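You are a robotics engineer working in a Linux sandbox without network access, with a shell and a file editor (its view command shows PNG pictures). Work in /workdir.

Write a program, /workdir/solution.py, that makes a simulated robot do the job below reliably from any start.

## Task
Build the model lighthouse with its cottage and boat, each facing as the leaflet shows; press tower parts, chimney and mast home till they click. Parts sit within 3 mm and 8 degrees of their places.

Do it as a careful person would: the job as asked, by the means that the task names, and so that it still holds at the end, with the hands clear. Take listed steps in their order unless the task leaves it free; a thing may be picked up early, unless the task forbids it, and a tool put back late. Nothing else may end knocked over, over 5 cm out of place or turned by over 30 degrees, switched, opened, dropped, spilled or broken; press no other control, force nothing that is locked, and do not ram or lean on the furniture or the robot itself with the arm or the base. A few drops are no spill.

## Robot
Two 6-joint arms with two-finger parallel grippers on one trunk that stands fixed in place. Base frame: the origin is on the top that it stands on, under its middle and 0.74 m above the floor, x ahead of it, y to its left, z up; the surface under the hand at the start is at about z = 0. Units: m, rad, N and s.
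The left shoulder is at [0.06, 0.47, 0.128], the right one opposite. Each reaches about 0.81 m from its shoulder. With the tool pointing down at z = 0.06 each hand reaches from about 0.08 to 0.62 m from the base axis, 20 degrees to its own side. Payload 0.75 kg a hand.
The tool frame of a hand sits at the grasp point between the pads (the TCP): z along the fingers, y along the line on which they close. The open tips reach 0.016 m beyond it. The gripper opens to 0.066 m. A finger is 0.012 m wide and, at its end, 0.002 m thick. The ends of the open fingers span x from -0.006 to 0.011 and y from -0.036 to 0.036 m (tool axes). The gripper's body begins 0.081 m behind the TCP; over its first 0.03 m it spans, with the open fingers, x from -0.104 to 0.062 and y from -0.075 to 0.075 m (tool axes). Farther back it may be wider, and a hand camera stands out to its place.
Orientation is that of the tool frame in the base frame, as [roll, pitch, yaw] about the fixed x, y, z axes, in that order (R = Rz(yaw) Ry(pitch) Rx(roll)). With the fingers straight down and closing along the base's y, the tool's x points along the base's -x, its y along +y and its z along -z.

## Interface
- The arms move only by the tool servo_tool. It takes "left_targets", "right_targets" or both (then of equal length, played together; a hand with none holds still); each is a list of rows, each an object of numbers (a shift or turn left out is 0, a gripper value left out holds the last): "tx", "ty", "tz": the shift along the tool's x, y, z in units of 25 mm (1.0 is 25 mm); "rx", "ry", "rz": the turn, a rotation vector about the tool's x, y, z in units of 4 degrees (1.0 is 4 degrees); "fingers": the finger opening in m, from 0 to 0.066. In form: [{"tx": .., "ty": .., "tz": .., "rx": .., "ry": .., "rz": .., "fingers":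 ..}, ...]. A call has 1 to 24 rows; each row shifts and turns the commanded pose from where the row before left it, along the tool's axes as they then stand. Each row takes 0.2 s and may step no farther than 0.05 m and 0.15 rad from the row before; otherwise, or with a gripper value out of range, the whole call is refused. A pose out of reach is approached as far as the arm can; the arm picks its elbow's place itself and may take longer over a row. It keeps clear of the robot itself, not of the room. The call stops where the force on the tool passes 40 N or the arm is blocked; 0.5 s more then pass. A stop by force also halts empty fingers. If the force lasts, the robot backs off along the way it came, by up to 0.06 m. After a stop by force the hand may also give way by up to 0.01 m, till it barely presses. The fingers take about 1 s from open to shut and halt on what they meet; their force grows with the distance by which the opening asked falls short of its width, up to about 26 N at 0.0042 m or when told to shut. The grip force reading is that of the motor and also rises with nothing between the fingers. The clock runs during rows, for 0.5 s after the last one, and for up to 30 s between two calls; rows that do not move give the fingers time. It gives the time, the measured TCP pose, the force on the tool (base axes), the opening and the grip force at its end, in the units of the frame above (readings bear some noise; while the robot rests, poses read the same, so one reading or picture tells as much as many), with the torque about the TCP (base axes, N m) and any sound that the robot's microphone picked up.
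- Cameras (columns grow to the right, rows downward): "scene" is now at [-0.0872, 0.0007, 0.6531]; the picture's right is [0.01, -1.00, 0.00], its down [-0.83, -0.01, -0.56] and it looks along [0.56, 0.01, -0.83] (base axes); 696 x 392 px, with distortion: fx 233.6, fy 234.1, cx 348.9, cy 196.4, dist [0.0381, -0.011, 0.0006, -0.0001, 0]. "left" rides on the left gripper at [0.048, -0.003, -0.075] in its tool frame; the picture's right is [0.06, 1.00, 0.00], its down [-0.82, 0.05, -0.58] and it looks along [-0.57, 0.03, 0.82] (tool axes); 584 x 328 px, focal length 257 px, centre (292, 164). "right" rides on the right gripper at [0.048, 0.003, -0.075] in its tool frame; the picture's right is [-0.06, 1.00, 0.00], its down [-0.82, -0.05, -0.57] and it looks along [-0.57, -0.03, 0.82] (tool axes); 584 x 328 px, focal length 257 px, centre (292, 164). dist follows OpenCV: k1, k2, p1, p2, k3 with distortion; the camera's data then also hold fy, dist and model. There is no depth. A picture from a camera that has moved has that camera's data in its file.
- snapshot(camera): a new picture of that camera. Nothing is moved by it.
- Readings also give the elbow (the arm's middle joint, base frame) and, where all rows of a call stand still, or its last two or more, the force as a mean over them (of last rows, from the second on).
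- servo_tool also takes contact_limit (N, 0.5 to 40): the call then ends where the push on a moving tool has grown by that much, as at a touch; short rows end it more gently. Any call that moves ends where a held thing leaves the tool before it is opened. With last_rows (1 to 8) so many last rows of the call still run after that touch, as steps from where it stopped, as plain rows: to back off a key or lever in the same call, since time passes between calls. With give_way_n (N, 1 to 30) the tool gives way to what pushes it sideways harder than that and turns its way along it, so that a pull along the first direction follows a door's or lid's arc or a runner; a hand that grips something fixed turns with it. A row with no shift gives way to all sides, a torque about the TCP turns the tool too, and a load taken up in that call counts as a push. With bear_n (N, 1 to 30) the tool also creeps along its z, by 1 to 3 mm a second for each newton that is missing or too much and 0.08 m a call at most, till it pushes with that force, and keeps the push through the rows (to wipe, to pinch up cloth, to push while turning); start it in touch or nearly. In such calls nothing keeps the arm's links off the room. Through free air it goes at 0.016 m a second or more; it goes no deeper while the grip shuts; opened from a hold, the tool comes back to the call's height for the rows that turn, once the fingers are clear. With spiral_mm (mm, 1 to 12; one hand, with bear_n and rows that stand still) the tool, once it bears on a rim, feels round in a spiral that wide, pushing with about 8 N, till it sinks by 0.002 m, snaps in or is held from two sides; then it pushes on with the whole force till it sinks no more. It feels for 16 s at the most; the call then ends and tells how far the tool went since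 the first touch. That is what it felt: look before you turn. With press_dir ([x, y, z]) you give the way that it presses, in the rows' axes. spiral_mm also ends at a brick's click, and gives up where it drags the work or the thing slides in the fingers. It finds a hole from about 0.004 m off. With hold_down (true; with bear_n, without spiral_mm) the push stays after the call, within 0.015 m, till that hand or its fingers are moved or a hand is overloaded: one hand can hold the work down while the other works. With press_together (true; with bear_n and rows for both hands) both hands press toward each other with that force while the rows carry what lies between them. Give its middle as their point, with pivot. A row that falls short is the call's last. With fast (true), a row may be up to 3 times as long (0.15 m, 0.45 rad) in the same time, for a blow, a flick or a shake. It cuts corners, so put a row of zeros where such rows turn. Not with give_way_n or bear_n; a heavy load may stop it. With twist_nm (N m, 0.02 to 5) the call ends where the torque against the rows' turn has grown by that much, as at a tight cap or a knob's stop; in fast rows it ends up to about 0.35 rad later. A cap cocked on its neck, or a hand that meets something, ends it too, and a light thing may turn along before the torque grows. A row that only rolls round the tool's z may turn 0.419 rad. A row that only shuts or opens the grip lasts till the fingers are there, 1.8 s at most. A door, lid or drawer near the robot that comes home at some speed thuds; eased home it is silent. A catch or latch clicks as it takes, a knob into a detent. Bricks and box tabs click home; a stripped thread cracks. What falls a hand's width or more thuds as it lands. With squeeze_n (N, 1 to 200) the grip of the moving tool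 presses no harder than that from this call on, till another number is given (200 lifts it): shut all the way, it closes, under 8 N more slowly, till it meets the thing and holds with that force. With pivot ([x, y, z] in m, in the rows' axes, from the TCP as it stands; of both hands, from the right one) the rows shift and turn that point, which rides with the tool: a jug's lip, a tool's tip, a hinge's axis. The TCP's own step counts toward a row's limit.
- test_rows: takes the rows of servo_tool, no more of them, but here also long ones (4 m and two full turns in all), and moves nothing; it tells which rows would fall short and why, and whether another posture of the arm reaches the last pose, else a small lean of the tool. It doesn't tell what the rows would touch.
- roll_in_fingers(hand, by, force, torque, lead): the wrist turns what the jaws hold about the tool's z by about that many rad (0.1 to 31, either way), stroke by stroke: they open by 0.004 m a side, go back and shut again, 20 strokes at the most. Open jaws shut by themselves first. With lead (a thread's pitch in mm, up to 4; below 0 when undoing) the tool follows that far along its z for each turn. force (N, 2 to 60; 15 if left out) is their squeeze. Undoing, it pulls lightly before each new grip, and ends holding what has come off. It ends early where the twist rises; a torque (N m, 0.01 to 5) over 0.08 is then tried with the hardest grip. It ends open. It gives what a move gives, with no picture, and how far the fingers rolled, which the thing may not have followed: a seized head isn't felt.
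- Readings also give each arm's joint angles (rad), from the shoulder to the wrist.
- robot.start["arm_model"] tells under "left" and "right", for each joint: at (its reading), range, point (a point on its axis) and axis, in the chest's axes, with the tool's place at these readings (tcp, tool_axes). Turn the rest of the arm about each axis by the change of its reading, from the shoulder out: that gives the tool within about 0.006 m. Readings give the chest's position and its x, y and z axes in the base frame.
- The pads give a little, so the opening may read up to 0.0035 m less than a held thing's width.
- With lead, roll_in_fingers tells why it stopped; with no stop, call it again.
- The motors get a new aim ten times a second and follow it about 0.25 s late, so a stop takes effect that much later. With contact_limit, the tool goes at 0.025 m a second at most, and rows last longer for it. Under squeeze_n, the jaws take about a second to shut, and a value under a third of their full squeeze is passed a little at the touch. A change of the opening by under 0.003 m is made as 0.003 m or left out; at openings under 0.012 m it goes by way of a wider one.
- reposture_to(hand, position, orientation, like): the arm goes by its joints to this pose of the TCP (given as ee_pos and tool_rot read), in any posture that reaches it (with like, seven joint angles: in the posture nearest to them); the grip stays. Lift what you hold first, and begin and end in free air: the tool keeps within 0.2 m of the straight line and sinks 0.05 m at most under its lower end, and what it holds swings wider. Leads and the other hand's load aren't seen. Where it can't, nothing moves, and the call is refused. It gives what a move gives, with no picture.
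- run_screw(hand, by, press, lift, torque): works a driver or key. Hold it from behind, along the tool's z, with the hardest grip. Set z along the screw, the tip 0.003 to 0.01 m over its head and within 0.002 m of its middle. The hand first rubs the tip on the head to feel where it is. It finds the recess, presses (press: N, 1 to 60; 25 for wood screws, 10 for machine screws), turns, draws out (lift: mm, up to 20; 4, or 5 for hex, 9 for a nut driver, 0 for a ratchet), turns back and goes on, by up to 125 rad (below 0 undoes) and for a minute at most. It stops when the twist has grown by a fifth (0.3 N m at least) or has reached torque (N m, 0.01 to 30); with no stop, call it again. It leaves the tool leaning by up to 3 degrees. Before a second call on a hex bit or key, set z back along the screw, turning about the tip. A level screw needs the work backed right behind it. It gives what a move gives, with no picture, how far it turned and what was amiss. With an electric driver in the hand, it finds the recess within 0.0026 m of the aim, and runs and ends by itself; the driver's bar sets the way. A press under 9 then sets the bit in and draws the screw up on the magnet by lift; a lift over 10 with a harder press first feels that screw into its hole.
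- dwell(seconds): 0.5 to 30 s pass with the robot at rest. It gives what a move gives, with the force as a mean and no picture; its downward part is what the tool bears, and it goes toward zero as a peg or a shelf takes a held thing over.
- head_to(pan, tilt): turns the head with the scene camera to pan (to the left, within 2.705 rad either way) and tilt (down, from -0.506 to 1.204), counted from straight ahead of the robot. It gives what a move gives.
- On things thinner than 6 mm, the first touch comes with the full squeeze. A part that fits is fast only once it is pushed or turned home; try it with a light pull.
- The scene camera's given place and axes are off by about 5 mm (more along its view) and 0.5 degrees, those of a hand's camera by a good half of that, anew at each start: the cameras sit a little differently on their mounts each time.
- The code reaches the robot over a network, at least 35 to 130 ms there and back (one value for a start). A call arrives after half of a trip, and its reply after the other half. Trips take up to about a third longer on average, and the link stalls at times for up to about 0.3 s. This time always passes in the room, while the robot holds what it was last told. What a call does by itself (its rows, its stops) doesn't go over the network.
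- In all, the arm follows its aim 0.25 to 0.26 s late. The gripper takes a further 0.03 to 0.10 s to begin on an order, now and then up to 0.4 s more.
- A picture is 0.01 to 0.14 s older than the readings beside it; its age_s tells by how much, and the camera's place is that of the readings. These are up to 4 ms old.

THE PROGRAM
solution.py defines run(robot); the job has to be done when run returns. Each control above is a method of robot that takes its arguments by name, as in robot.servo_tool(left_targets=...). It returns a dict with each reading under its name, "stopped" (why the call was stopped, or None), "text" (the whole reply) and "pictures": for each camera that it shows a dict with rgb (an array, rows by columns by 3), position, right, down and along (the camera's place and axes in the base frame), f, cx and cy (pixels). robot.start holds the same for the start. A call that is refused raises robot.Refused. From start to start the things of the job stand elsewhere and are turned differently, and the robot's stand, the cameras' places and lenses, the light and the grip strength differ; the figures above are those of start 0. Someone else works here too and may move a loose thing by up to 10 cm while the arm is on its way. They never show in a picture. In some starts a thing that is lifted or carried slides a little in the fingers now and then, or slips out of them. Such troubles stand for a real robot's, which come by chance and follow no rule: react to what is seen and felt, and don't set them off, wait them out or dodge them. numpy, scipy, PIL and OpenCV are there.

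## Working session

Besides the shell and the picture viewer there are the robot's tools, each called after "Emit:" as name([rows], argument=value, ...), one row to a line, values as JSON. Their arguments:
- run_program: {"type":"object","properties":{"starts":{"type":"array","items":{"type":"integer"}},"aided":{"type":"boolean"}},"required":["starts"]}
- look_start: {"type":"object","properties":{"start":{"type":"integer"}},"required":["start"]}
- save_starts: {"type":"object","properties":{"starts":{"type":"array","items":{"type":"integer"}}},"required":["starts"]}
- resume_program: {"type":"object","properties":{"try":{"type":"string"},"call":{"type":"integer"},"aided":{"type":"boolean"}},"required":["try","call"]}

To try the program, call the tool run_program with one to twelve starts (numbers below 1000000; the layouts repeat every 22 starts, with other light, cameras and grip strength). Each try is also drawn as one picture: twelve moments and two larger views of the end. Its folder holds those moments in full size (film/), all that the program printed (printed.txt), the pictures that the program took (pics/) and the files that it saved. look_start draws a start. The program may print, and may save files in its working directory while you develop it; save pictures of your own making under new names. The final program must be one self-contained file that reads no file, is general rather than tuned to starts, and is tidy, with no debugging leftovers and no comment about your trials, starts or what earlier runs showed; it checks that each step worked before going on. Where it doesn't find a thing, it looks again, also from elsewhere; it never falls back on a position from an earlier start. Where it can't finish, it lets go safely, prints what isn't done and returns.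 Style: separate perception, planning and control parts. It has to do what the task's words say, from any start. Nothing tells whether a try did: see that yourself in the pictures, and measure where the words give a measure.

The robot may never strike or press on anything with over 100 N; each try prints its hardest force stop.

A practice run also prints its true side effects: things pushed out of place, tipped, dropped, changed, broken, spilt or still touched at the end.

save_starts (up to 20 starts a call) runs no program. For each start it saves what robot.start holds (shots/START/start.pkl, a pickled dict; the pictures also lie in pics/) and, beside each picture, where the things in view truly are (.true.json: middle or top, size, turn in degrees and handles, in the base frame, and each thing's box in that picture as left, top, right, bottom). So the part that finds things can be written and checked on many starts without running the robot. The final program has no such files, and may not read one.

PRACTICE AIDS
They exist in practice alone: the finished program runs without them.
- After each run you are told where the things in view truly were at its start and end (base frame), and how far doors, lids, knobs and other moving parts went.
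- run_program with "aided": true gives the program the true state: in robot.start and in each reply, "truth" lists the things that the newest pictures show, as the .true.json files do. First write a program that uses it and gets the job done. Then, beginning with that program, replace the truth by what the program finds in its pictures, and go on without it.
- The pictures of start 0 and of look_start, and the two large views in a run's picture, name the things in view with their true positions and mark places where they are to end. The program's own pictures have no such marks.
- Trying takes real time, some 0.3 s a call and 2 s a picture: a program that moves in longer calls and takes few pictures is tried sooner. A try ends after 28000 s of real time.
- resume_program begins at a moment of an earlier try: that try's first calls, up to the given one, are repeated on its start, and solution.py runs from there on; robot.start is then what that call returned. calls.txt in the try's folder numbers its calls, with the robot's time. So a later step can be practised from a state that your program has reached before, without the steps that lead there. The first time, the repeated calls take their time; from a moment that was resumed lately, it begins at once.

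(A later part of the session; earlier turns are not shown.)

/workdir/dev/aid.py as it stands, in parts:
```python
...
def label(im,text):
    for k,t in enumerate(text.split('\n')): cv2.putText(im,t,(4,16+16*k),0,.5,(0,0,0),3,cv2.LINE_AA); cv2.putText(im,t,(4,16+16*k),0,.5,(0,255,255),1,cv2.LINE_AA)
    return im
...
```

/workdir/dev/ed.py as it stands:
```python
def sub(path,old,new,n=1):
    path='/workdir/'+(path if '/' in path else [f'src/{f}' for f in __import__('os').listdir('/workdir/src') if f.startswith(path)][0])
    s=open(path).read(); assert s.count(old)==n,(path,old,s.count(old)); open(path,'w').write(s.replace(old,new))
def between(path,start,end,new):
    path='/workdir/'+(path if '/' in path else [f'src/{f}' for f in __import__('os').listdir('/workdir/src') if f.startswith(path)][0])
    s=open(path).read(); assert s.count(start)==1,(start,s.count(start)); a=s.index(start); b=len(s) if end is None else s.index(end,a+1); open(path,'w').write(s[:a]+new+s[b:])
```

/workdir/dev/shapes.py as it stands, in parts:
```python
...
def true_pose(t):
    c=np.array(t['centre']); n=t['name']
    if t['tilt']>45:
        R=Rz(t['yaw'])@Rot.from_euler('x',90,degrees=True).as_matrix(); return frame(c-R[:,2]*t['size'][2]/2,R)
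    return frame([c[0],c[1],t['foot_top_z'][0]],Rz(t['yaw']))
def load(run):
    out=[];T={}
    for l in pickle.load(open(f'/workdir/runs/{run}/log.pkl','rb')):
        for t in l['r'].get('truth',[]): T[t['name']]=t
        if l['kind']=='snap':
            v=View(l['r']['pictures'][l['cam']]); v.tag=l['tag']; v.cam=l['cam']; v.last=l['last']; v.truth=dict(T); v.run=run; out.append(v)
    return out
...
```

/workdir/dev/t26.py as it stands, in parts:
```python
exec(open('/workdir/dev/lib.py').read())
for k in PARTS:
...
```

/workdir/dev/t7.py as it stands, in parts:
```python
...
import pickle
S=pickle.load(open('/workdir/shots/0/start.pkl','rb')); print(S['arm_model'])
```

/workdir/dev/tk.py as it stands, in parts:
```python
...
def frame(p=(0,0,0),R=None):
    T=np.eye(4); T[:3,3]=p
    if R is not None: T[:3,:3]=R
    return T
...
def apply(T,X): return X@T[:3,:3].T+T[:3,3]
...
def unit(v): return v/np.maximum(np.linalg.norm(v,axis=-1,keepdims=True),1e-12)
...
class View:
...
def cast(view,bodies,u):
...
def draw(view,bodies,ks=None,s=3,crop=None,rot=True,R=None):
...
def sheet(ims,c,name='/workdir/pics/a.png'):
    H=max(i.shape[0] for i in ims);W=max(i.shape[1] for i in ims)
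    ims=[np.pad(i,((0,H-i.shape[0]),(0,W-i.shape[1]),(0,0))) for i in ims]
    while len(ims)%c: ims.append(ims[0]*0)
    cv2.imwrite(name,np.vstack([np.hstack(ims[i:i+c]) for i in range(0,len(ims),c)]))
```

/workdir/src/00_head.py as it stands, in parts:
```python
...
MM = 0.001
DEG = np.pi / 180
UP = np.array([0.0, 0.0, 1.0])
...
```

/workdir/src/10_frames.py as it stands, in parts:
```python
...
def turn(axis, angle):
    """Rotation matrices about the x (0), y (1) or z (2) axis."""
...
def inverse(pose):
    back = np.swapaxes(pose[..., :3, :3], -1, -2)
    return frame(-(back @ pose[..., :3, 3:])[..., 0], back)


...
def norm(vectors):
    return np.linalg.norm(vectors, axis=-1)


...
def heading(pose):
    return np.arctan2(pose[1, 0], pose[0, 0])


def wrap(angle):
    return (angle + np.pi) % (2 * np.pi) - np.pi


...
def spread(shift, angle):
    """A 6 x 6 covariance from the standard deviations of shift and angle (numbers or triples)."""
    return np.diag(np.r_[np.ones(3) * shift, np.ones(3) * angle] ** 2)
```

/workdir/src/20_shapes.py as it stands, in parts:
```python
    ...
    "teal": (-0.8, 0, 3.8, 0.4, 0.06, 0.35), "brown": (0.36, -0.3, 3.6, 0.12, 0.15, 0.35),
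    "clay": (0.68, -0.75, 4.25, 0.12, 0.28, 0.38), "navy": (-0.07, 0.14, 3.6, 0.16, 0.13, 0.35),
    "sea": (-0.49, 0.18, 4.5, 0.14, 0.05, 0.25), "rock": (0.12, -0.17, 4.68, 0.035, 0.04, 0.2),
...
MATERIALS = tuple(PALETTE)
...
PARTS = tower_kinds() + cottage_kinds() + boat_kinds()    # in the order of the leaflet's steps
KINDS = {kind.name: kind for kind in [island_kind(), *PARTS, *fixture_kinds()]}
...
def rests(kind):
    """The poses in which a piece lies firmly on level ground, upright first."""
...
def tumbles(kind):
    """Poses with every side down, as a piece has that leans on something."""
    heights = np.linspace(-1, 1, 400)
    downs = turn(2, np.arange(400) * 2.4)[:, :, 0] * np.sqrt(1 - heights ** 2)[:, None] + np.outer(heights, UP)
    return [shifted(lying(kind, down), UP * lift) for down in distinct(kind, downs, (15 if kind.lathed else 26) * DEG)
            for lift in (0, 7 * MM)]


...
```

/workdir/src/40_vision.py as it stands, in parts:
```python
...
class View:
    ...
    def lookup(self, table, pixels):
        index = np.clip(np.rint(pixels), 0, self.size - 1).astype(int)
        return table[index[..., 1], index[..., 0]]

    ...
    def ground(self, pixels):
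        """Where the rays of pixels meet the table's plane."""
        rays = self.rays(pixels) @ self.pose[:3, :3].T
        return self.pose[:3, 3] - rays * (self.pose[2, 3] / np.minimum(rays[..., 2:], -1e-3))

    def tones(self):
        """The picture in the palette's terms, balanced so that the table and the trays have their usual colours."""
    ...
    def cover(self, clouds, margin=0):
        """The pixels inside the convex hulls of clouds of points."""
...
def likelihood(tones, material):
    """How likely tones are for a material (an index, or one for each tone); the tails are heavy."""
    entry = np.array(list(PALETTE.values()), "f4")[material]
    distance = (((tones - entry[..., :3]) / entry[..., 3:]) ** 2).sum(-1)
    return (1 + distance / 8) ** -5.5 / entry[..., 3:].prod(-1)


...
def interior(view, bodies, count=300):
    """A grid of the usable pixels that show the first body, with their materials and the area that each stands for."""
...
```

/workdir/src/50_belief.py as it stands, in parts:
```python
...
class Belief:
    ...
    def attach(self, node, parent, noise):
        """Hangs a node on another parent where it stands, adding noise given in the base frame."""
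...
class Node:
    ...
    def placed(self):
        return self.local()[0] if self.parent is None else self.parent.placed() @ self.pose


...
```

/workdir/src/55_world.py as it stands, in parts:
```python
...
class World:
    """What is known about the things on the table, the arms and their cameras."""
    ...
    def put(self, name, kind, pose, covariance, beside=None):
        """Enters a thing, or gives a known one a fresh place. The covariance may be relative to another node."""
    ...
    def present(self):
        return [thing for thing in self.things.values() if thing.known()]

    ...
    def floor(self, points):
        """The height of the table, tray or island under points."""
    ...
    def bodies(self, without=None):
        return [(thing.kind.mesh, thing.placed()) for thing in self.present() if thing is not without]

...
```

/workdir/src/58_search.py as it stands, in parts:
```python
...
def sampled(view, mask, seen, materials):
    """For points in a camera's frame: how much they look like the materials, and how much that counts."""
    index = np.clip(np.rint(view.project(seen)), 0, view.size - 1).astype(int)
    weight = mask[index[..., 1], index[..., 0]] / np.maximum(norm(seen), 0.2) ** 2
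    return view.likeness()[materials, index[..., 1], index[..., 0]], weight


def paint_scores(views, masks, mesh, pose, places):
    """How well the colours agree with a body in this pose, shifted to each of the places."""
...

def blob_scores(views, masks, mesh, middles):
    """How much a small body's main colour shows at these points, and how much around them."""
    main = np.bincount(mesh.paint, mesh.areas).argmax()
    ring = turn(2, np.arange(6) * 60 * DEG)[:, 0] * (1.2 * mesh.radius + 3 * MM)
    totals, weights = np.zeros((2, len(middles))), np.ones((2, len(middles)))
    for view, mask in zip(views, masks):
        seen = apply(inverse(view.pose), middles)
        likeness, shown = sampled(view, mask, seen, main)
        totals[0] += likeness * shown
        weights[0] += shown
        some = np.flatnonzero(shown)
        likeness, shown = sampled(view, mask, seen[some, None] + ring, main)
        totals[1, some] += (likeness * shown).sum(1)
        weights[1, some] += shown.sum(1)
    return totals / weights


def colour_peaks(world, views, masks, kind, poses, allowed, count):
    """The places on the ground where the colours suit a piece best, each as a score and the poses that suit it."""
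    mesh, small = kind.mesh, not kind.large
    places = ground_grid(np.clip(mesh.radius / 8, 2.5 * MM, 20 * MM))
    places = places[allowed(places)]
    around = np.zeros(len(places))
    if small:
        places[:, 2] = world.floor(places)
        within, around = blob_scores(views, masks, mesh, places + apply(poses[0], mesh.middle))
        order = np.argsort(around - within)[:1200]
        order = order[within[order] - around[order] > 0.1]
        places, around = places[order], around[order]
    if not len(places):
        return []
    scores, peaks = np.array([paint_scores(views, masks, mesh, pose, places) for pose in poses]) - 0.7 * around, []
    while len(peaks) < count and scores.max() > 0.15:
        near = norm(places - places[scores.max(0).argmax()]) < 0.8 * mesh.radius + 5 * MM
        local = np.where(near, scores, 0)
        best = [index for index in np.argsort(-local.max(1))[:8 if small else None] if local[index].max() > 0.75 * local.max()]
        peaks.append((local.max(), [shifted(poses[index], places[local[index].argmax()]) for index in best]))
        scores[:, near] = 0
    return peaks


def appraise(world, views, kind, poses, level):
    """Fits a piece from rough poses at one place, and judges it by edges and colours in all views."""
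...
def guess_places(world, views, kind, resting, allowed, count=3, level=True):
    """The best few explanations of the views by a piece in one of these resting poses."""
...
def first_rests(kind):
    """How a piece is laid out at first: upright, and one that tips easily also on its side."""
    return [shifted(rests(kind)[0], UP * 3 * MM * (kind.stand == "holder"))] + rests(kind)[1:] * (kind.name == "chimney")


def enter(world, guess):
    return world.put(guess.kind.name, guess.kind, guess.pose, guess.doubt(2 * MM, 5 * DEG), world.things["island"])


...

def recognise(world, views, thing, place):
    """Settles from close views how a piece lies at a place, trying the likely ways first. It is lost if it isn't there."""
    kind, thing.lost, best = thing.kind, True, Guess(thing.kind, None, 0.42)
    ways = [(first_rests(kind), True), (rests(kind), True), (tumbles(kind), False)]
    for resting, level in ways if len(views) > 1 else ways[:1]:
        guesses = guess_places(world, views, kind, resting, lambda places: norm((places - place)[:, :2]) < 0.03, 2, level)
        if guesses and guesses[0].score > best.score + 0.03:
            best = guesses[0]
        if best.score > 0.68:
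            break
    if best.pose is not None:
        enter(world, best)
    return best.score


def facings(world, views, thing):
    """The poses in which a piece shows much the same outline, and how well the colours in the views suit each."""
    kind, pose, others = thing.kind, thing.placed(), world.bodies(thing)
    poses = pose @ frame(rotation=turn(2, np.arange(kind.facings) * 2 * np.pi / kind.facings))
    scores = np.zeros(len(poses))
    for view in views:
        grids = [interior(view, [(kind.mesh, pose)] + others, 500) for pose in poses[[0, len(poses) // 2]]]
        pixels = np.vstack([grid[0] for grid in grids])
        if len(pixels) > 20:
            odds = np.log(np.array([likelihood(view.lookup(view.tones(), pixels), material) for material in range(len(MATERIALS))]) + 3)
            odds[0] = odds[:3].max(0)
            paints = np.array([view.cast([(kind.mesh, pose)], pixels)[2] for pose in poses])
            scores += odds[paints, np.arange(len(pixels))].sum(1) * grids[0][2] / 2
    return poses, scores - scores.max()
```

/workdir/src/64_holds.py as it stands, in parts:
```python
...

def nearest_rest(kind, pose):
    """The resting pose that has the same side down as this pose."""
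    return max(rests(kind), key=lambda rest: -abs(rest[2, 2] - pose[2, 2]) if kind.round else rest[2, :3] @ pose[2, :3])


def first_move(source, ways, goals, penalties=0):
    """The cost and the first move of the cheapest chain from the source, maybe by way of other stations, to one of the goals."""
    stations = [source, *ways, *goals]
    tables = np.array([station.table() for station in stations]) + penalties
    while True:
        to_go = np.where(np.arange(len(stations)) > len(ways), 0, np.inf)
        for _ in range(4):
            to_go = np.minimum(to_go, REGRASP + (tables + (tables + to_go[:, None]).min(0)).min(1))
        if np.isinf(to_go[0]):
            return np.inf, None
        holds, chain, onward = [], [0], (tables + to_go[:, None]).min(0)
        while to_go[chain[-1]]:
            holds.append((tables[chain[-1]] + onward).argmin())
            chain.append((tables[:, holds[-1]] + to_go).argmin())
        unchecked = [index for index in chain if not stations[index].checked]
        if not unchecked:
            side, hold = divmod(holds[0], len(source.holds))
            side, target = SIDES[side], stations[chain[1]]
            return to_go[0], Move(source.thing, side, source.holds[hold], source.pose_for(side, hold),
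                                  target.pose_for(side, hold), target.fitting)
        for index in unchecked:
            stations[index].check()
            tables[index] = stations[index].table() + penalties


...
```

```bash
cd /workdir && ls -la /tmp/rx/*.pkl; df -h /workdir /tmp | tail -2; nproc; mkdir -p cases && cp /tmp/rx/032*.pkl cases/ && du -sh runs cases; sed -n 1,75p src/50_belief.py
```

```text
-rw-r--r-- 1 agent agent        5 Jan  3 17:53 /tmp/rx/029_start1.pkl
-rw-r--r-- 1 agent agent        5 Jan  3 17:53 /tmp/rx/029_start2.pkl
-rw-r--r-- 1 agent agent        5 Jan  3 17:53 /tmp/rx/029_start3.pkl
-rw-r--r-- 1 agent agent        5 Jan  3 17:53 /tmp/rx/029_start5.pkl
-rw-r--r-- 1 agent agent  9440111 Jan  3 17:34 /tmp/rx/032_start0.pkl
-rw-r--r-- 1 agent agent 13237188 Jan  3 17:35 /tmp/rx/032_start10.pkl
-rw-r--r-- 1 agent agent  5074651 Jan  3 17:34 /tmp/rx/032_start11.pkl
-rw-r--r-- 1 agent agent 24510715 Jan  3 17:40 /tmp/rx/032_start4.pkl
-rw-r--r-- 1 agent agent 26605674 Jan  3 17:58 /tmp/rx/032_start6.pkl
-rw-r--r-- 1 agent agent  8646188 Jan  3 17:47 /tmp/rx/032_start7.pkl
-rw-r--r-- 1 agent agent 22116064 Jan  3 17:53 /tmp/rx/032_start8.pkl
-rw-r--r-- 1 agent agent 19313454 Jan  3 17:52 /tmp/rx/032_start9.pkl
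/dev/vda        252G  3.1G   79G   4% /
/dev/vda        252G  3.1G   79G   4% /
2
1.1G	runs
123M	cases
# ======================================================================================
# Perception: the joint estimate of arms, cameras and things
# ======================================================================================

class Belief:
    """A Kalman filter over small corrections to everything that is only roughly known."""

    def __init__(self):
        self.covariance = np.zeros((0, 0))
        self.owners = []

    def enrol(self, owner, covariance):
        """Gives an owner its slots in the state."""
        start = len(self.covariance)
        self.covariance = np.pad(self.covariance, (0, len(covariance)))
        self.owners.append(owner)
        owner.slots = slice(start, start + len(covariance))
        self.reset(owner.slots, covariance)

    def reset(self, slots, covariance):
        self.covariance[slots] = self.covariance[:, slots] = 0
        self.covariance[slots, slots] = covariance

    def locate(self, node):
        """The pose of a node in the base frame, and how it depends on the state."""
        pose, own = node.local()
        matrix = np.zeros((6, len(self.covariance)))
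        matrix[:, node.slots] = own
        if node.parent is None:
            return pose, matrix
        above, inherited = self.locate(node.parent)
        axes = above[:3, :3]
        return above @ pose, lever(axes @ pose[:3, 3]) @ inherited + np.kron(np.eye(2), axes) @ matrix

    def relative(self, node, other):
        """The pose of a node, and how its place relative to another depends on the state."""
        pose, matrix = self.locate(node)
        if other is not None:
            base, base_matrix = self.locate(other)
            matrix = matrix - lever(pose[:3, 3] - base[:3, 3]) @ base_matrix
        return pose, matrix

    def doubt(self, node, other=None):
        matrix = self.relative(node, other)[1]
        return matrix @ self.covariance @ matrix.T

    def absorb(self, matrix, prior, step, information):
        """Takes in a fit that moved a relative pose with this prior by step."""
        gain = np.linalg.solve(prior, matrix @ self.covariance).T
        shrink = prior - np.linalg.inv(np.linalg.inv(prior) + information)
        self.covariance = self.covariance - gain @ shrink @ gain.T
        self.covariance = (self.covariance + self.covariance.T) / 2
        change = gain @ step
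        for owner in self.owners:
            owner.correct(change[owner.slots])

    def measure(self, node, other, pose, information):
        """Takes in that a node has this pose, judged from the other node, in the ways that the information covers."""
        now, matrix = self.relative(node, other)
        prior = matrix @ self.covariance @ matrix.T + spread(0.02 * MM, 0.01 * DEG)
        step = np.linalg.solve(np.linalg.inv(prior) + information, information @ difference(pose, now))
        self.absorb(matrix, prior, step, information)

    def attach(self, node, parent, noise):
        """Hangs a node on another parent where it stands, adding noise given in the base frame."""
        pose, matrix = self.relative(node, parent)
        above = np.eye(4) if parent is None else self.locate(parent)[0]
        back = np.kron(np.eye(2), above[:3, :3].T)
        change = np.eye(len(self.covariance))
        change[node.slots] = back @ matrix
        self.covariance = change @ self.covariance @ change.T
        self.covariance[node.slots, node.slots] += back @ noise @ back.T
        node.parent, node.pose = parent, inverse(above) @ pose
```

```bash
cd /workdir && cat > dev/cs.py <<'E'
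exec(open('/workdir/dev/lib.py').read())
START=pickle.load(open('/workdir/shots/0/start.pkl','rb'))
def cases(tag): return [c for f in sorted(glob.glob('/workdir/cases/*.pkl')) for c in pickle.load(open(f,'rb')) if c['tag']==tag]
def build(c):
    w=World(START)
    for nm,k,P,free in sorted(c['others'],key=lambda o:o[0]!='island'): w.put(nm,KINDS[k],P,spread(MM,DEG)).free=free
    for t in list(w.things.values()):
        if not t.free: w.belief.attach(t,w.things['island'],spread(0,0))
    th=w.put(c['name'],KINDS[c['name']],c['pose'],spread(MM,DEG)); th.lost=c['lost']; V=[]
    for p,P,u in c['views']:
        v=View(p); v.pose=P; v.usable=np.unpackbits(u)[:v.usable.size].reshape(v.usable.shape)>0; V.append(v)
    return w,th,V
def truth(c,w):
    """true middle and yaw in the estimate's gauge"""
    G=w.things['island'].placed()@inverse(true_pose(c['island'])); return apply(G,c['true']['centre']),c['true']['yaw']*DEG+heading(G),c['true']['tilt']
E
cat > dev/t55.py <<'E'
exec(open('/workdir/dev/cs.py').read())
for c in cases('f'):
    w,th,V=build(c); m,yaw,tilt=truth(c,w); P,sc=facings(w,V,th)
    far=np.abs(wrap((np.arange(len(sc))-sc.argmax())*2*np.pi/len(sc)))>.22
    e=np.degrees(wrap(heading(P[sc.argmax()])-yaw)); mg=-sc[far].max(); out=''
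    if c['name']=='foot' and mg>20:
        T=frame(th.placed()[:3,3],turn(2,yaw)); px,pa,_=interior(V[-1],[(th.kind.mesh,T)],2000); px=px[pa==MATERIALS.index('navy')]
        if len(px): out=str(np.median(V[-1].lookup(V[-1].tones(),px),0))+' n%d'%len(px)
    if mg>20 or c['name']!='foot': print(c['run'][9:],c['n'],c['name'],len(V),'err %.0f margin %.0f'%(e,mg),out,end='\n' if c['name']=='foot' else ' | ')
E
python3 dev/t55.py
```

```text
0 48 foot 3 err 1 margin 339 [-0.427  0.369  4.141] n120
0 729 cottage 1 err -0 margin 670  | 0 793 roof 2 err 0 margin 12151  | 0 1074 boat 2 err -0 margin 7070  | 10 74 foot 3 err -3 margin 509 [-0.392  0.324  3.989] n142
10 749 cottage 1 err 1 margin 144  | 10 756 cottage 2 err 1 margin 511  | 10 811 cottage 1 err 0 margin 23  | 10 814 cottage 2 err 0 margin 429  | 10 877 roof 1 err -0 margin 5978  | 10 930 roof 2 err 0 margin 11217  | 10 1123 boat 1 err 0 margin 4899  | 10 1178 boat 1 err 0 margin 4857  | 11 48 foot 3 err -1 margin 399 
11 784 cottage 1 err -1 margin 954  | 11 848 roof 1 err -0 margin 5199  | 11 1066 boat 1 err -0 margin 2925  | 4 64 foot 3 err -6 margin 450 [-0.312  0.306  3.993] n150
4 203 foot 4 err 167 margin 100 
4 207 foot 5 err -3 margin 2002 [-0.109  0.182  3.216] n153
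4 1016 cottage 1 err -0 margin 789  | 4 1075 cottage 2 err -1 margin 1392  | 4 1135 cottage 2 err -1 margin 726  | 4 1202 roof 1 err -0 margin 6633  | 4 1254 roof 1 err 0 margin 3486  | 4 1307 roof 1 err -0 margin 7297  | 4 1336 roof 1 err -0 margin 7160  | 4 1387 roof 1 err -0 margin 4722  | 6 90 boat 1 err -0 margin 4784  | 7 52 foot 1 err 1 margin 302 [-0.321  0.301  4.364] n101
7 868 cottage 1 err -0 margin 1040  | 7 939 roof 1 err -0 margin 7157  | 7 1127 boat 1 err 0 margin 3518  | 8 41 foot 1 err -1 margin 537 [-0.314  0.293  3.787] n56
8 1041 cottage 1 err 1 margin 1907  | 8 1092 cottage 1 err 0 margin 2849  | 8 1158 roof 1 err 1 margin 7610  | 8 1213 roof 1 err 0 margin 6979  | 8 1491 boat 1 err -0 margin 6089  | 9 60 foot 3 err 149 margin 232 [-0.495  0.378  3.651] n112
9 289 foot 3 err -1 margin 173 [-0.393  0.413  3.667] n123
9 1037 cottage 1 err -0 margin 1410  | 9 1104 roof 1 err 0 margin 6906  | 9 1235 boat 1 err -1 margin 5496  | 9 1287 boat 1 err -0 margin 4541  | 9 1415 boat 2 err 0 margin 6507  | 
```

```bash
cd /workdir && PYTHONPATH=dev python3 - <<'E'
from ed import *
sub('20','"navy": (-0.07, 0.14, 3.6, 0.16, 0.13, 0.35)','"navy": (-0.2, 0.22, 3.7, 0.18, 0.14, 0.38)')
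between('58','def facings(',None,'''def facings(world, views, thing):
    """The poses in which a piece shows much the same outline, and how well the colours in the views suit each."""
    kind, pose, others = thing.kind, thing.placed(), world.bodies(thing)
    poses = pose @ frame(rotation=turn(2, np.arange(kind.facings) * 2 * np.pi / kind.facings))
    scores = np.zeros(len(poses))
    for view in views:
        grids = [interior(view, [(kind.mesh, pose)] + others, 800) for pose in poses[[0, len(poses) // 2]]]
        pixels = np.vstack([grid[0] for grid in grids])
        if len(pixels) > 20:
            odds = np.array([likelihood(view.lookup(view.tones(), pixels), material) for material in range(len(MATERIALS))])
            odds[0] = odds[:3].max(0)
            odds = np.log(odds / odds[[0, *np.unique(kind.mesh.paint)]].max(0) + 0.02)
            paints = np.array([view.cast([(kind.mesh, pose)], pixels)[2] for pose in poses])
            scores += odds[paints, np.arange(len(pixels))].sum(1) * grids[0][2] / 2
    return poses, scores - scores.max()
''')
E
python3 dev/t55.py
```

```text
0 48 foot 3 err 1 margin 2389 [-0.427  0.369  4.141] n120
0 729 cottage 1 err -0 margin 532  | 0 793 roof 2 err 0 margin 10419  | 0 1074 boat 2 err -0 margin 8137  | 10 74 foot 3 err -3 margin 2944 [-0.392  0.324  3.989] n142
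10 749 cottage 1 err -179 margin 118  | 10 756 cottage 2 err 1 margin 1615  | 10 811 cottage 1 err 0 margin 1445  | 10 814 cottage 2 err 0 margin 2964  | 10 877 roof 1 err -0 margin 4674  | 10 930 roof 2 err 0 margin 8678  | 10 1123 boat 1 err 0 margin 4552  | 10 1178 boat 1 err 0 margin 4406  | 11 45 foot 2 err -1 margin 1935 [-0.379  0.325  3.655] n122
11 48 foot 3 err -1 margin 2314 
11 784 cottage 1 err -1 margin 835  | 11 848 roof 1 err -0 margin 4436  | 11 1066 boat 1 err -0 margin 4021  | 4 64 foot 3 err -6 margin 2128 [-0.312  0.306  3.993] n150
4 200 foot 3 err -8 margin 22 
4 203 foot 4 err 157 margin 201 
4 207 foot 5 err 2 margin 1997 [-0.109  0.182  3.216] n153
4 1016 cottage 1 err -0 margin 564  | 4 1075 cottage 2 err -1 margin 1218  | 4 1135 cottage 2 err -1 margin 725  | 4 1202 roof 1 err -0 margin 5552  | 4 1254 roof 1 err 0 margin 2797  | 4 1307 roof 1 err -0 margin 5952  | 4 1336 roof 1 err -0 margin 5677  | 4 1387 roof 1 err -0 margin 3818  | 6 90 boat 1 err -0 margin 4684  | 7 52 foot 1 err 1 margin 1373 [-0.321  0.301  4.364] n101
7 868 cottage 1 err -0 margin 1492  | 7 939 roof 1 err -0 margin 5882  | 7 1127 boat 1 err 0 margin 3899  | 8 41 foot 1 err -1 margin 1256 [-0.314  0.293  3.787] n56
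8 1041 cottage 1 err 1 margin 1526  | 8 1092 cottage 1 err 0 margin 2058  | 8 1158 roof 1 err 1 margin 6152  | 8 1213 roof 1 err 0 margin 5434  | 8 1491 boat 1 err -0 margin 5204  | 9 60 foot 3 err -6 margin 1938 [-0.495  0.378  3.651] n112
9 289 foot 3 err -1 margin 2560 [-0.393  0.413  3.667] n123
9 1037 cottage 1 err -0 margin 874  | 9 1104 roof 1 err 0 margin 5820  | 9 1235 boat 1 err -1 margin 4640  | 9 1287 boat 1 err -0 margin 4241  | 9 1415 boat 2 err 0 margin 7600  | 
```

```bash
cd /workdir && cat > dev/t56.py <<'E'
exec(open('/workdir/dev/cs.py').read())
ims=[]; C=cases(sys.argv[1])
for a in sys.argv[2:]:
    r,n=a.split(':'); c=[c for c in C if c['run'][9:]==r and c['n']==int(n)][0]; w,th,V=build(c); m,yaw,tilt=truth(c,w)
    for v in V[-1:]:
        p=v.pixels(m); ims.append(label(draw(v,[(th.kind.mesh,th.placed())]+w.bodies(th),[0],s=2.2,crop=(p[0]-85,p[1]-75,170,150)),a))
sheet(ims,4)
E
python3 dev/t56.py f 10:749 10:811 4:203 4:207 0:729 4:1016 4:1135 11:784
```

```text
(no output)
```

View /workdir/pics/a.png

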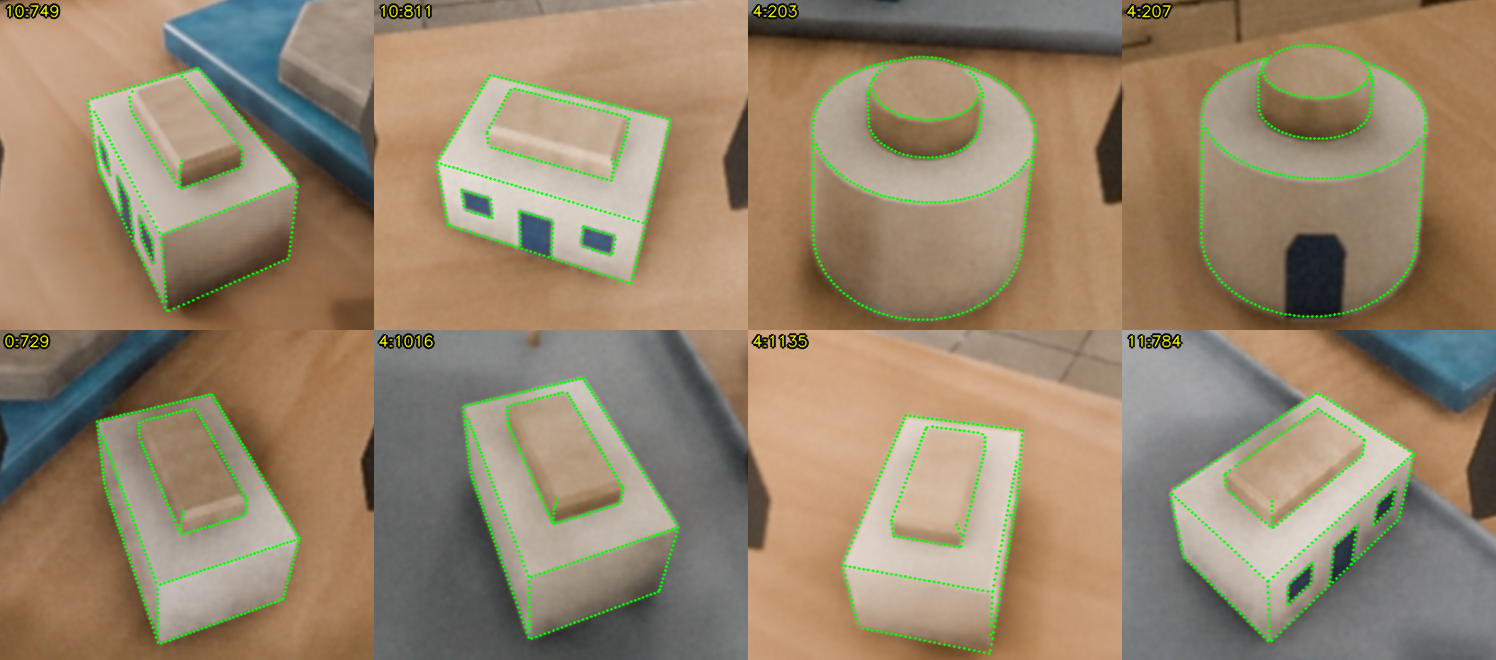

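```bash
cd /workdir && cat > dev/t57.py <<'E'
exec(open('/workdir/dev/cs.py').read())
ims=[]
for c in cases('f'):
    if c['name']!='foot' or (c['run'][9:],len(c['views'])) not in(('6',5),('4',5),('0',3),('9',3)): continue
    w,th,V=build(c); m,yaw,tilt=truth(c,w)
    print(c['run'],c['n'],m,'door az %.0f'%np.degrees(wrap(yaw-np.pi/2)),'eyes',[('%.0f/%.0f/%.2f'%(np.degrees(np.arctan2(*(v.pose[:3,3]-m)[1::-1])),np.degrees(np.arccos(unit(v.pose[:3,3]-m)[2])),norm(v.pose[:3,3]-m))) for v in V])
    if c['run'][9:]=='6' and not ims: ims=[draw(v,[(th.kind.mesh,th.placed())]+w.bodies(th),[0],s=1) for v in V]
sheet(ims,3)
E
python3 dev/t57.py
```

```text
032_start0 48 [ 0.446 -0.237  0.028] door az -14 eyes ['120/37/0.15', '-91/45/0.15', '-2/45/0.15']
032_start4 207 [0.535 0.459 0.024] door az -115 eyes ['180/36/0.15', '-42/45/0.15', '58/53/0.15', '89/47/0.15', '-118/51/0.14']
032_start6 56 [ 0.446 -0.161  0.028] door az -20 eyes ['136/53/0.24', '166/53/0.24', '90/59/0.24', '106/54/0.23', '121/54/0.23']
032_start6 166 [ 0.446 -0.161  0.028] door az -20 eyes ['-180/53/0.24', '106/52/0.24', '136/53/0.24', '119/53/0.24', '165/53/0.24']
032_start6 187 [ 0.446 -0.161  0.028] door az -20 eyes ['165/53/0.24', '90/59/0.24', '121/53/0.24', '-180/53/0.24', '150/53/0.24']
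032_start6 211 [ 0.446 -0.161  0.028] door az -20 eyes ['150/53/0.24', '91/59/0.24', '-180/53/0.24', '121/52/0.24', '136/52/0.24']
032_start6 232 [ 0.446 -0.161  0.028] door az -20 eyes ['120/53/0.24', '-180/53/0.24', '150/53/0.24', '91/59/0.24', '135/54/0.24']
032_start6 253 [ 0.446 -0.161  0.028] door az -20 eyes ['119/53/0.24', '-180/53/0.24', '150/53/0.24', '91/59/0.24', '136/53/0.23']
032_start9 60 [ 0.436 -0.234  0.028] door az -9 eyes ['-136/38/0.15', '75/43/0.15', '-31/45/0.15']
032_start9 289 [ 0.594 -0.517  0.025] door az 71 eyes ['166/38/0.15', '-78/45/0.15', '61/43/0.14']
```

View /workdir/pics/a.png

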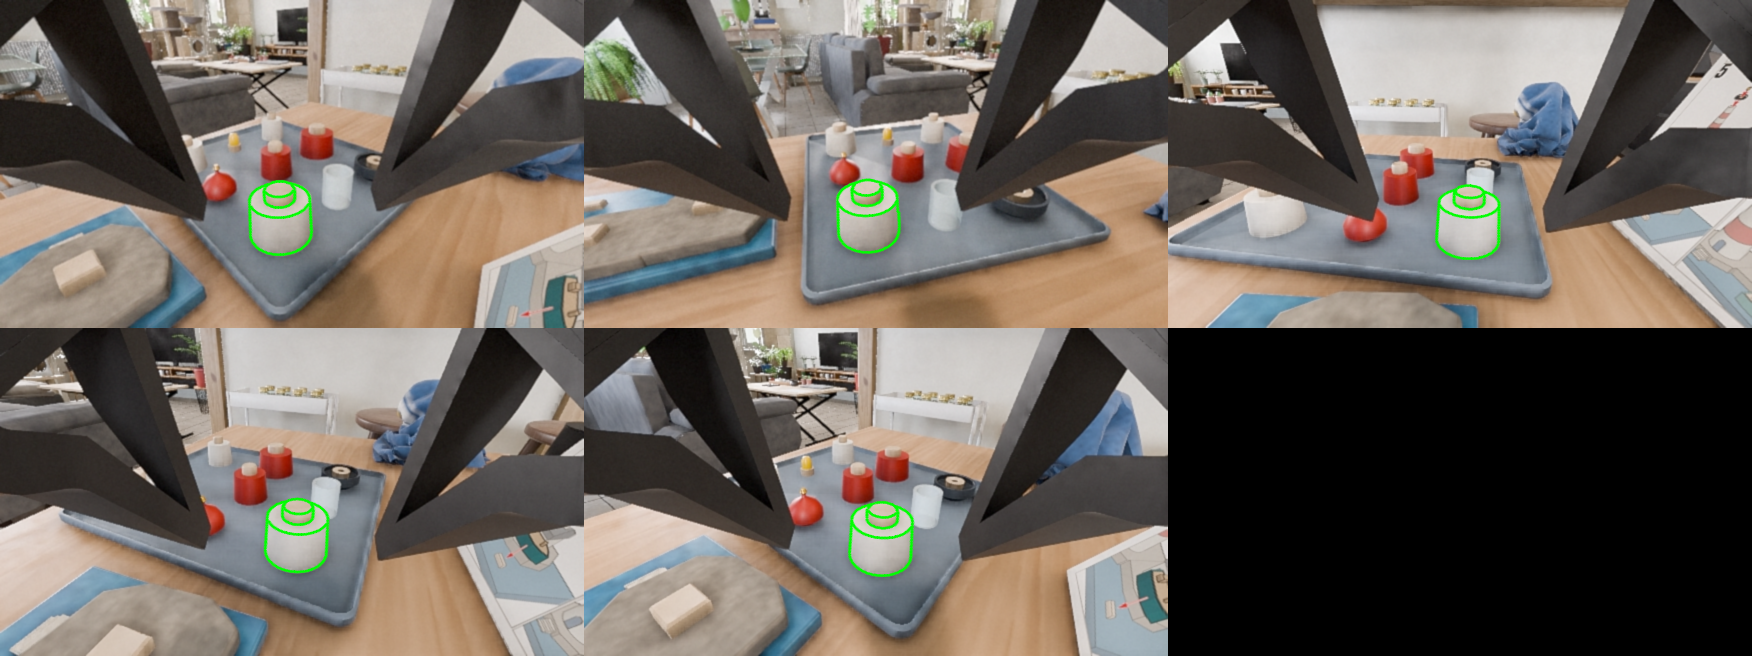

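```bash
cd /workdir && cat > dev/t58.py <<'E'
exec(open('/workdir/dev/cs.py').read())
for c in cases('r'):
    w,th,V=build(c); m,yaw,tilt=truth(c,w); r,P,lost=c['old']; there=norm((m-c['place'])[:2])<.03
    t=np.degrees(np.arccos(np.clip(P[2,2],-1,1))); e=norm(apply(P,th.kind.mesh.middle)-m)/MM
    if th.kind.reversible: t,tilt=min(t,180-t),min(tilt,180-tilt)
    bad=(lost and there) or (not lost and (abs(t-tilt)>15 or e>9))
    if bad or r<.55:
        th.lost=True; g=appraise(w,V,th.kind,[c['pose']],True)
        print(c['run'][9:]+':%d'%c['n'],c['name'],len(V),'there' if there else 'ABSENT','BAD'*int(bad),'old %.2f'%r,'' if lost else 'e %.0f tilt %.0f/%.0f'%(e,t,tilt),'| prev-pose score %.2f e %.0f'%(g.score,norm(apply(g.pose,th.kind.mesh.middle)-m)/MM))
E
python3 dev/t58.py
```

```text
0:1070 boat 1 there BAD old 0.42  | prev-pose score 0.69 e 1
0:1214 wheelhouse 1 there BAD old 0.42  | prev-pose score 0.65 e 6
0:1275 wheelhouse 1 there BAD old 0.42  | prev-pose score 0.75 e 2
10:47 mast 1 ABSENT  old 0.42  | prev-pose score 0.00 e 417
10:51 mast 2 ABSENT  old 0.42  | prev-pose score 0.00 e 417
10:926 roof 1 there BAD old 0.42  | prev-pose score 0.39 e 1
10:930 roof 2 there  old 0.53 e 1 tilt 0/0 | prev-pose score 0.52 e 1
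4:41 gallery 1 there  old 0.52 e 5 tilt 0/0 | prev-pose score 0.52 e 5
4:753 beacon 1 there BAD old 0.42  | prev-pose score 0.55 e 10
4:832 glass 1 there  old 0.49 e 4 tilt 0/0 | prev-pose score 0.52 e 4
4:1132 cottage 1 there  old 0.49 e 8 tilt 0/0 | prev-pose score 0.48 e 8
4:1320 mast 1 ABSENT  old 0.42  | prev-pose score 0.16 e 178
4:1323 mast 2 ABSENT  old 0.42  | prev-pose score 0.23 e 177
6:41 foot 1 there  old 0.51 e 4 tilt 0/0 | prev-pose score 0.54 e 3
6:62 glass 1 ABSENT  old 0.42  | prev-pose score 0.01 e 42
6:65 glass 2 ABSENT  old 0.49 e 5 tilt 0/0 | prev-pose score 0.02 e 57
6:78 boat 1 ABSENT  old 0.42  | prev-pose score 0.08 e 479
6:81 boat 2 ABSENT  old 0.42  | prev-pose score 0.09 e 477
6:97 gallery 1 ABSENT  old 0.42  | prev-pose score 0.04 e 875
6:100 gallery 2 ABSENT  old 0.42  | prev-pose score 0.07 e 875
6:115 gallery 1 ABSENT  old 0.42  | prev-pose score 0.08 e 826
6:118 gallery 2 ABSENT  old 0.42  | prev-pose score 0.08 e 826
6:148 foot 1 there BAD old 0.42  | prev-pose score 0.64 e 3
6:169 foot 1 there BAD old 0.42  | prev-pose score 0.67 e 3
6:190 foot 1 there  old 0.52 e 4 tilt 0/0 | prev-pose score 0.65 e 2
6:214 foot 1 there  old 0.55 e 4 tilt 0/0 | prev-pose score 0.69 e 2
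6:235 foot 1 there  old 0.52 e 4 tilt 0/0 | prev-pose score 0.68 e 2
7:49 foot 2 ABSENT BAD old 0.72 e 20 tilt 180/0 | prev-pose score 0.45 e 31
8:428 glass 2 there  old 0.50 e 3 tilt 0/0 | prev-pose score 0.51 e 3
8:451 glass 2 there  old 0.50 e 3 tilt 0/0 | prev-pose score 0.51 e 3
8:474 glass 2 there  old 0.50 e 3 tilt 0/0 | prev-pose score 0.51 e 3
8:497 glass 2 there  old 0.51 e 3 tilt 0/0 | prev-pose score 0.51 e 3
8:520 glass 2 there  old 0.51 e 3 tilt 0/0 | prev-pose score 0.51 e 3
8:669 beacon 1 there BAD old 0.42  | prev-pose score 0.60 e 3
8:711 glass 1 there  old 0.51 e 2 tilt 0/0 | prev-pose score 0.51 e 2
8:715 glass 2 there  old 0.51 e 2 tilt 0/0 | prev-pose score 0.52 e 2
8:718 beacon 1 there BAD old 0.42  | prev-pose score 0.58 e 2
8:806 glass 2 there  old 0.49 e 3 tilt 0/0 | prev-pose score 0.50 e 3
9:1344 boat 1 there BAD old 0.42  | prev-pose score 0.55 e 2
9:1348 boat 2 there BAD old 0.42  | prev-pose score 0.46 e 2
9:1360 boat 1 ABSENT  old 0.42  | prev-pose score 0.08 e 193
9:1364 boat 2 ABSENT  old 0.42  | prev-pose score 0.07 e 192
9:1373 boat 1 ABSENT  old 0.42  | prev-pose score 0.00 e 400
9:1377 boat 2 ABSENT  old 0.42  | prev-pose score 0.06 e 398
9:1386 boat 1 ABSENT  old 0.42  | prev-pose score 0.04 e 290
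9:1389 boat 2 ABSENT  old 0.42  | prev-pose score 0.03 e 290
9:1398 boat 1 ABSENT  old 0.42  | prev-pose score 0.13 e 178
9:1401 boat 2 ABSENT  old 0.42  | prev-pose score 0.26 e 176
9:1411 boat 1 there BAD old 0.42  | prev-pose score 0.14 e 13
```

```bash
cd /workdir && cat > dev/t59.py <<'E'
exec(open('/workdir/dev/cs.py').read())
C=cases('r')
for a in sys.argv[1:]:
    r,n=a.split(':'); c=[c for c in C if c['run'][9:]==r and c['n']==int(n)][0]; w,th,V=build(c); m,yaw,tilt=truth(c,w); th.lost=True; k=th.kind
    g=appraise(w,V,k,[c['pose']],True); P=g.pose
    known=[apply(t.placed(),t.kind.mesh.hull) for t in w.present() if t.kind.name not in('tray','island')]; masks=[v.usable&~v.cover(known) for v in V]
    mid=apply(P,k.mesh.middle); b=blob_scores(V,masks,k.mesh,mid[None]).ravel(); ps=paint_scores(V,masks,k.mesh,P,np.zeros((1,3)))
    t=time.time(); G=guess_places(w,V,k,first_rests(k),lambda p:norm((p-c['place'])[:,:2])<.03,2)
    print(a,k.name,'at true: blob',b,'paint',ps,'score %.2f'%g.score,'| found',[('%.2f e%.0f yaw%.0f'%(x.score,norm(apply(x.pose,k.mesh.middle)-m)/MM,np.degrees(wrap(heading(x.pose)-yaw)))) for x in G],'%.1fs'%(time.time()-t))
E
python3 dev/t59.py 0:1070 10:926 6:148 6:169 6:190 6:214 9:1344 9:1348 9:1411; python3 - <<'E'
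exec(open('/workdir/dev/lib.py').read())
for k in PARTS:
    a=np.bincount(k.mesh.paint,k.mesh.areas)/k.mesh.areas.sum(); print(k.name,{MATERIALS[i]:round(v,2) for i,v in enumerate(a.tolist()) if v},end='; ')
E
```

```text
0:1070 boat at true: blob [0.    0.172] paint [0.529] score 0.69 | found ['0.34 e16 yaw180'] 0.7s
10:926 roof at true: blob [0.682 0.041] paint [0.427] score 0.39 | found ['0.39 e1 yaw0', '0.39 e1 yaw0'] 1.9s
6:148 foot at true: blob [0. 0.] paint [0.] score 0.64 | found [] 0.0s
6:169 foot at true: blob [0. 0.] paint [0.] score 0.67 | found [] 0.0s
6:190 foot at true: blob [0.94  0.097] paint [0.926] score 0.65 | found ['0.52 e4 yaw30'] 0.5s
6:214 foot at true: blob [0.945 0.002] paint [0.947] score 0.69 | found ['0.55 e4 yaw10'] 0.7s
9:1344 boat at true: blob [0.    0.003] paint [0.596] score 0.55 | found ['0.34 e5 yaw-3'] 1.2s
9:1348 boat at true: blob [0.    0.004] paint [0.537] score 0.46 | found ['0.39 e5 yaw1', '0.05 e29 yaw-83'] 2.3s
9:1411 boat at true: blob [0.    0.001] paint [0.124] score 0.14 | found ['0.19 e2 yaw-170'] 0.5s
foot {'white': 0.84, 'wood': 0.14, 'navy': 0.02}; wide red ring {'wood': 0.15, 'red': 0.85}; wide white ring {'white': 0.87, 'wood': 0.13}; narrow red ring {'wood': 0.13, 'red': 0.87}; narrow white ring {'white': 0.89, 'wood': 0.11}; gallery {'wood': 0.1, 'black': 0.9}; beacon {'yellow': 1.0}; glass {'glass': 1.0}; dome {'red': 0.97, 'brass': 0.03}; cottage {'white': 0.81, 'wood': 0.16, 'navy': 0.03}; roof {'white': 0.12, 'wood': 0.03, 'slate': 0.86}; chimney {'black': 0.3, 'clay': 0.7}; boat {'wood': 0.28, 'teal': 0.72}; wheelhouse {'white': 0.31, 'yellow': 0.63, 'navy': 0.06}; mast {'red': 0.07, 'brown': 0.93}; 
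```

```bash
cd /workdir && PYTHONPATH=dev python3 - <<'E'
from ed import *
between('58','def blob_scores(','def colour_peaks(','''def blob_scores(views, masks, mesh, middles):
    """How much a small body's main colours show at these points, and how much around them."""
    main = np.flatnonzero(np.bincount(mesh.paint, mesh.areas) > 0.2 * mesh.areas.sum())
    ring = turn(2, np.arange(6) * 60 * DEG)[:, 0] * (1.2 * mesh.radius + 3 * MM)
    totals, weights = np.zeros((2, len(middles))), np.ones((2, len(middles)))
    for view, mask in zip(views, masks):
        seen = apply(inverse(view.pose), middles)
        likeness, shown = sampled(view, mask, seen, main[:, None])
        totals[0] += likeness.max(0) * shown
        weights[0] += shown
        some = np.flatnonzero(shown)
        likeness, shown = sampled(view, mask, seen[some, None] + ring, main[:, None, None])
        totals[1, some] += (likeness.max(0) * shown).sum(1)
        weights[1, some] += shown.sum(1)
    return totals / weights


''')
between('58','def recognise(','def facings(','''def recognise(world, views, thing, place):
    """Settles from close views how a piece lies at a place, trying the likely ways first. It is lost if it isn't there."""
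    kind, thing.lost = thing.kind, True
    ways = [(first_rests(kind), True, 0.01), (rests(kind), True, 0.04), (tumbles(kind), False, 0.05)]
    best = appraise(world, views, kind, [grounded(world, kind, thing.placed())], True)
    for resting, level, lead in ways if len(views) > 1 else ways[:1]:
        guesses = guess_places(world, views, kind, resting, lambda places: norm((places - place)[:, :2]) < 0.03, 2, level)
        if guesses and guesses[0].score > best.score + lead:
            best = guesses[0]
        if best.score > 0.68:
            break
    if best.score > (0.38 if best.level else 0.44):
        enter(world, best)
    return best.score


''')
sub('58','def enter(world, guess):','''def nearest_rest(kind, pose):
    """The resting pose that has the same side down as this pose."""
    return max(rests(kind), key=lambda rest: -abs(rest[2, 2] - pose[2, 2]) if kind.round else rest[2, :3] @ pose[2, :3])


def grounded(world, kind, pose):
    """The pose nearest to this one in which a piece rests on the ground."""
    spins = turn(2, np.arange(0, 360, 2 if kind.lathed else 360 // kind.fold) * DEG)
    ups = np.vstack([rest[2, :3] @ spins * (1, 1, sign) for rest in rests(kind) for sign in (1, -1)[:1 + kind.reversible]])
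    rotation = Rotation.align_vectors(UP, pose[:3, :3] @ ups[(ups @ pose[2, :3]).argmax()])[0].as_matrix() @ pose[:3, :3]
    middle = apply(pose, kind.mesh.middle)
    height = world.floor(middle[None])[0] - (kind.mesh.hull @ rotation[2]).min()
    return frame(np.r_[(middle - rotation @ kind.mesh.middle)[:2], height], rotation)


def enter(world, guess):''')
between('64','def nearest_rest(','def first_move(','')
E
python3 dev/t59.py 0:1070 9:1344 9:1348 9:1411
cat > dev/t60.py <<'E'
exec(open('/workdir/dev/cs.py').read())
for c in cases('r')[int(sys.argv[1])::2]:
    w,th,V=build(c); m,yaw,tilt=truth(c,w); there=norm((m-c['place'])[:2])<.03
    t0=time.time(); r=recognise(w,V,th,c['place']); P=th.placed(); lost=th.lost
    t=np.degrees(np.arccos(np.clip(P[2,2],-1,1))); e=norm(apply(P,th.kind.mesh.middle)-m)/MM
    if th.kind.reversible: t,tilt=min(t,180-t),min(tilt,180-tilt)
    bad=(lost and there) or (not lost and (abs(t-tilt)>3 or e>9))
    if bad or r<.5: print(c['run'][9:]+':%d'%c['n'],c['name'],len(V),'there' if there else 'ABSENT','BAD'*int(bad),'%.2f old %.2f'%(r,c['old'][0]),'' if lost else 'e %.0f tilt %.0f/%.0f'%(e,t,tilt),'%.0fs'%(time.time()-t0),flush=True)
E
export OMP_NUM_THREADS=1 OPENBLAS_NUM_THREADS=1; timeout 560 python3 dev/t60.py 0 >/tmp/a.txt & timeout 560 python3 dev/t60.py 1 >/tmp/b.txt; wait; sort /tmp/a.txt /tmp/b.txt
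```

```text
0:1070 boat at true: blob [0.751 0.172] paint [0.529] score 0.69 | found ['0.69 e1 yaw-0', '0.23 e10 yaw9'] 1.3s
9:1344 boat at true: blob [0.539 0.013] paint [0.596] score 0.55 | found ['0.54 e2 yaw-0'] 0.7s
9:1348 boat at true: blob [0.297 0.016] paint [0.537] score 0.46 | found ['0.45 e2 yaw-1'] 0.9s
9:1411 boat at true: blob [0.702 0.001] paint [0.124] score 0.14 | found ['0.57 e3 yaw0'] 1.3s
10:47 mast 1 ABSENT  0.00 old 0.42  0s
10:51 mast 2 ABSENT  0.00 old 0.42  6s
10:926 roof 1 there  0.39 old 0.42 e 1 tilt 0/0 2s
4:1132 cottage 1 there  0.48 old 0.49 e 8 tilt 0/0 3s
4:1320 mast 1 ABSENT  0.19 old 0.42  0s
4:1323 mast 2 ABSENT  0.26 old 0.42  21s
4:832 glass 1 there  0.49 old 0.49 e 4 tilt 0/0 1s
6:100 gallery 2 ABSENT  0.19 old 0.42  34s
6:115 gallery 1 ABSENT  0.11 old 0.42  1s
6:118 gallery 2 ABSENT  0.36 old 0.42  24s
6:62 glass 1 ABSENT  0.44 old 0.42 e 5 tilt 0/0 0s
6:65 glass 2 ABSENT  0.45 old 0.49 e 5 tilt 0/0 13s
6:78 boat 1 ABSENT  0.11 old 0.42  1s
6:81 boat 2 ABSENT  0.22 old 0.42  20s
6:97 gallery 1 ABSENT  0.04 old 0.42  0s
7:49 foot 2 ABSENT BAD 0.72 old 0.72 e 20 tilt 180/0 59s
8:806 glass 2 there  0.49 old 0.49 e 3 tilt 0/0 28s
9:1360 boat 1 ABSENT  0.11 old 0.42  1s
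9:1373 boat 1 ABSENT  0.00 old 0.42  0s
9:1386 boat 1 ABSENT  0.22 old 0.42  1s
9:1398 boat 1 ABSENT  0.14 old 0.42  2s
```

```bash
cd /workdir && PYTHONPATH=dev python3 - <<'E'
from ed import *
sub('58','(first_rests(kind), True, 0.01)','(first_rests(kind), True, -0.02)')
E
grep -h "look.*glass 0\.[0-3]" runs/032_start8/log.txt | cut -c1-120 | head -24; for r in runs/032_start*; do echo $r $(grep -o "glass [01]\.[0-9]*" $r/log.txt | awk '{print $2}' | sort -n | awk '{a[NR]=$1} END{print NR, a[int(NR*.1)+1], a[int(NR*.25)+1], a[int(NR*.5)+1], a[int(NR*.9)+1]}'); done
```

```text
  look 97 r st 0.89 nrr 0.93 nwr 0.87 glass 0.29 beaco 0.76 holde 0.62 wrr 0.88  err[0.7 -2.9 0.4] tilt 0/0
  look 100 r st 0.94 nrr 0.96 nwr 0.85 glass 0.36 beaco 0.79 holde 0.49 wrr 0.90  err[0.6 -2.9 0.5] tilt 0/0
  look 212 r islan 0.82 st 0.96 dome 0.80 glass 0.24! nrr 0.85  err[0.5 -1.7 0.3] tilt 0/0
  look 232 r islan 0.80 st 0.99 dome 0.76 glass 0.27 nrr 0.86  err[0.4 -2.1 0.1] tilt 0/0
  look 235 r islan 0.78 st 0.96 dome 0.74 glass 0.33 nrr 0.90  err[0.6 -2.2 0.0] tilt 0/0
  look 413 r st 0.94 glass 0.17! galle 0.71  err[0.8 -2.5 0.4] tilt 0/0
  look 436 r islan 0.84 st 0.92 glass 0.12! galle 0.57  err[1.1 -2.9 0.1] tilt 0/0
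  look 459 r st 0.94 glass 0.16! galle 0.72  err[1.1 -3.0 0.1] tilt 0/0
  look 482 r islan 0.84 st 0.92 glass 0.13! galle 0.61  err[1.2 -3.1 0.0] tilt 0/0
  look 505 r st 0.92 glass 0.16! galle 0.71  err[1.3 -3.3 -0.2] tilt 0/0
  look 527 r st 0.97 glass 0.34 galle 0.79  err[1.3 -3.3 -0.3] tilt 0/0
  look 530 r glass 0.32 galle 0.78  err[1.3 -3.3 -0.3] tilt 0/0
  look 534 r glass 0.31 galle 0.78  err[1.3 -3.3 -0.3] tilt 0/0
  look 644 r beaco 0.90 st 0.97 glass 0.28 dome 0.26 holde 0.06!  err[0.7 -0.5 2.0] tilt 90/91
  look 677 r st 0.95 glass 0.39 holde 0.16! beaco 0.79  err[0.7 0.8 -0.6] tilt 90/90
  look 680 r glass 0.30 beaco 0.85  err[0.8 0.8 -0.6] tilt 90/90
  look 684 r glass 0.27 beaco 0.83  err[0.8 0.8 -0.6] tilt 90/90
  look 689 r glass 0.21! beaco 0.85  err[0.8 0.8 -0.6] tilt 90/90
  look 735 r glass 0.37 beaco 0.84  err[1.2 -0.1 -0.3] tilt 90/90
  look 740 r glass 0.28 beaco 0.84  err[1.2 -0.1 -0.3] tilt 90/90
  look 785 r st 0.93 glass 0.39  err[0.5 -1.5 -0.6] tilt 0/0
  look 788 r st 0.96 glass 0.24!  err[0.5 -1.5 -0.6] tilt 0/0
  look 814 r st 0.97 glass 0.25!  err[0.8 -2.6 -0.5] tilt 0/0
  look 835 r st 0.98 glass 0.23!  err[0.4 -1.7 -0.4] tilt 0/0
runs/032_start0 26 0.63 0.66 0.74 0.99
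runs/032_start10 37 0.48 0.59 0.72 0.98
runs/032_start11 27 0.51 0.54 0.67 0.95
runs/032_start4 45 0.51 0.55 0.59 0.82
runs/032_start6 104 0.61 0.62 0.64 0.79
runs/032_start7 26 0.60 0.71 0.86 1.04
runs/032_start8 74 0.24 0.33 0.52 0.90
runs/032_start9 29 0.44 0.55 0.62 0.93
```

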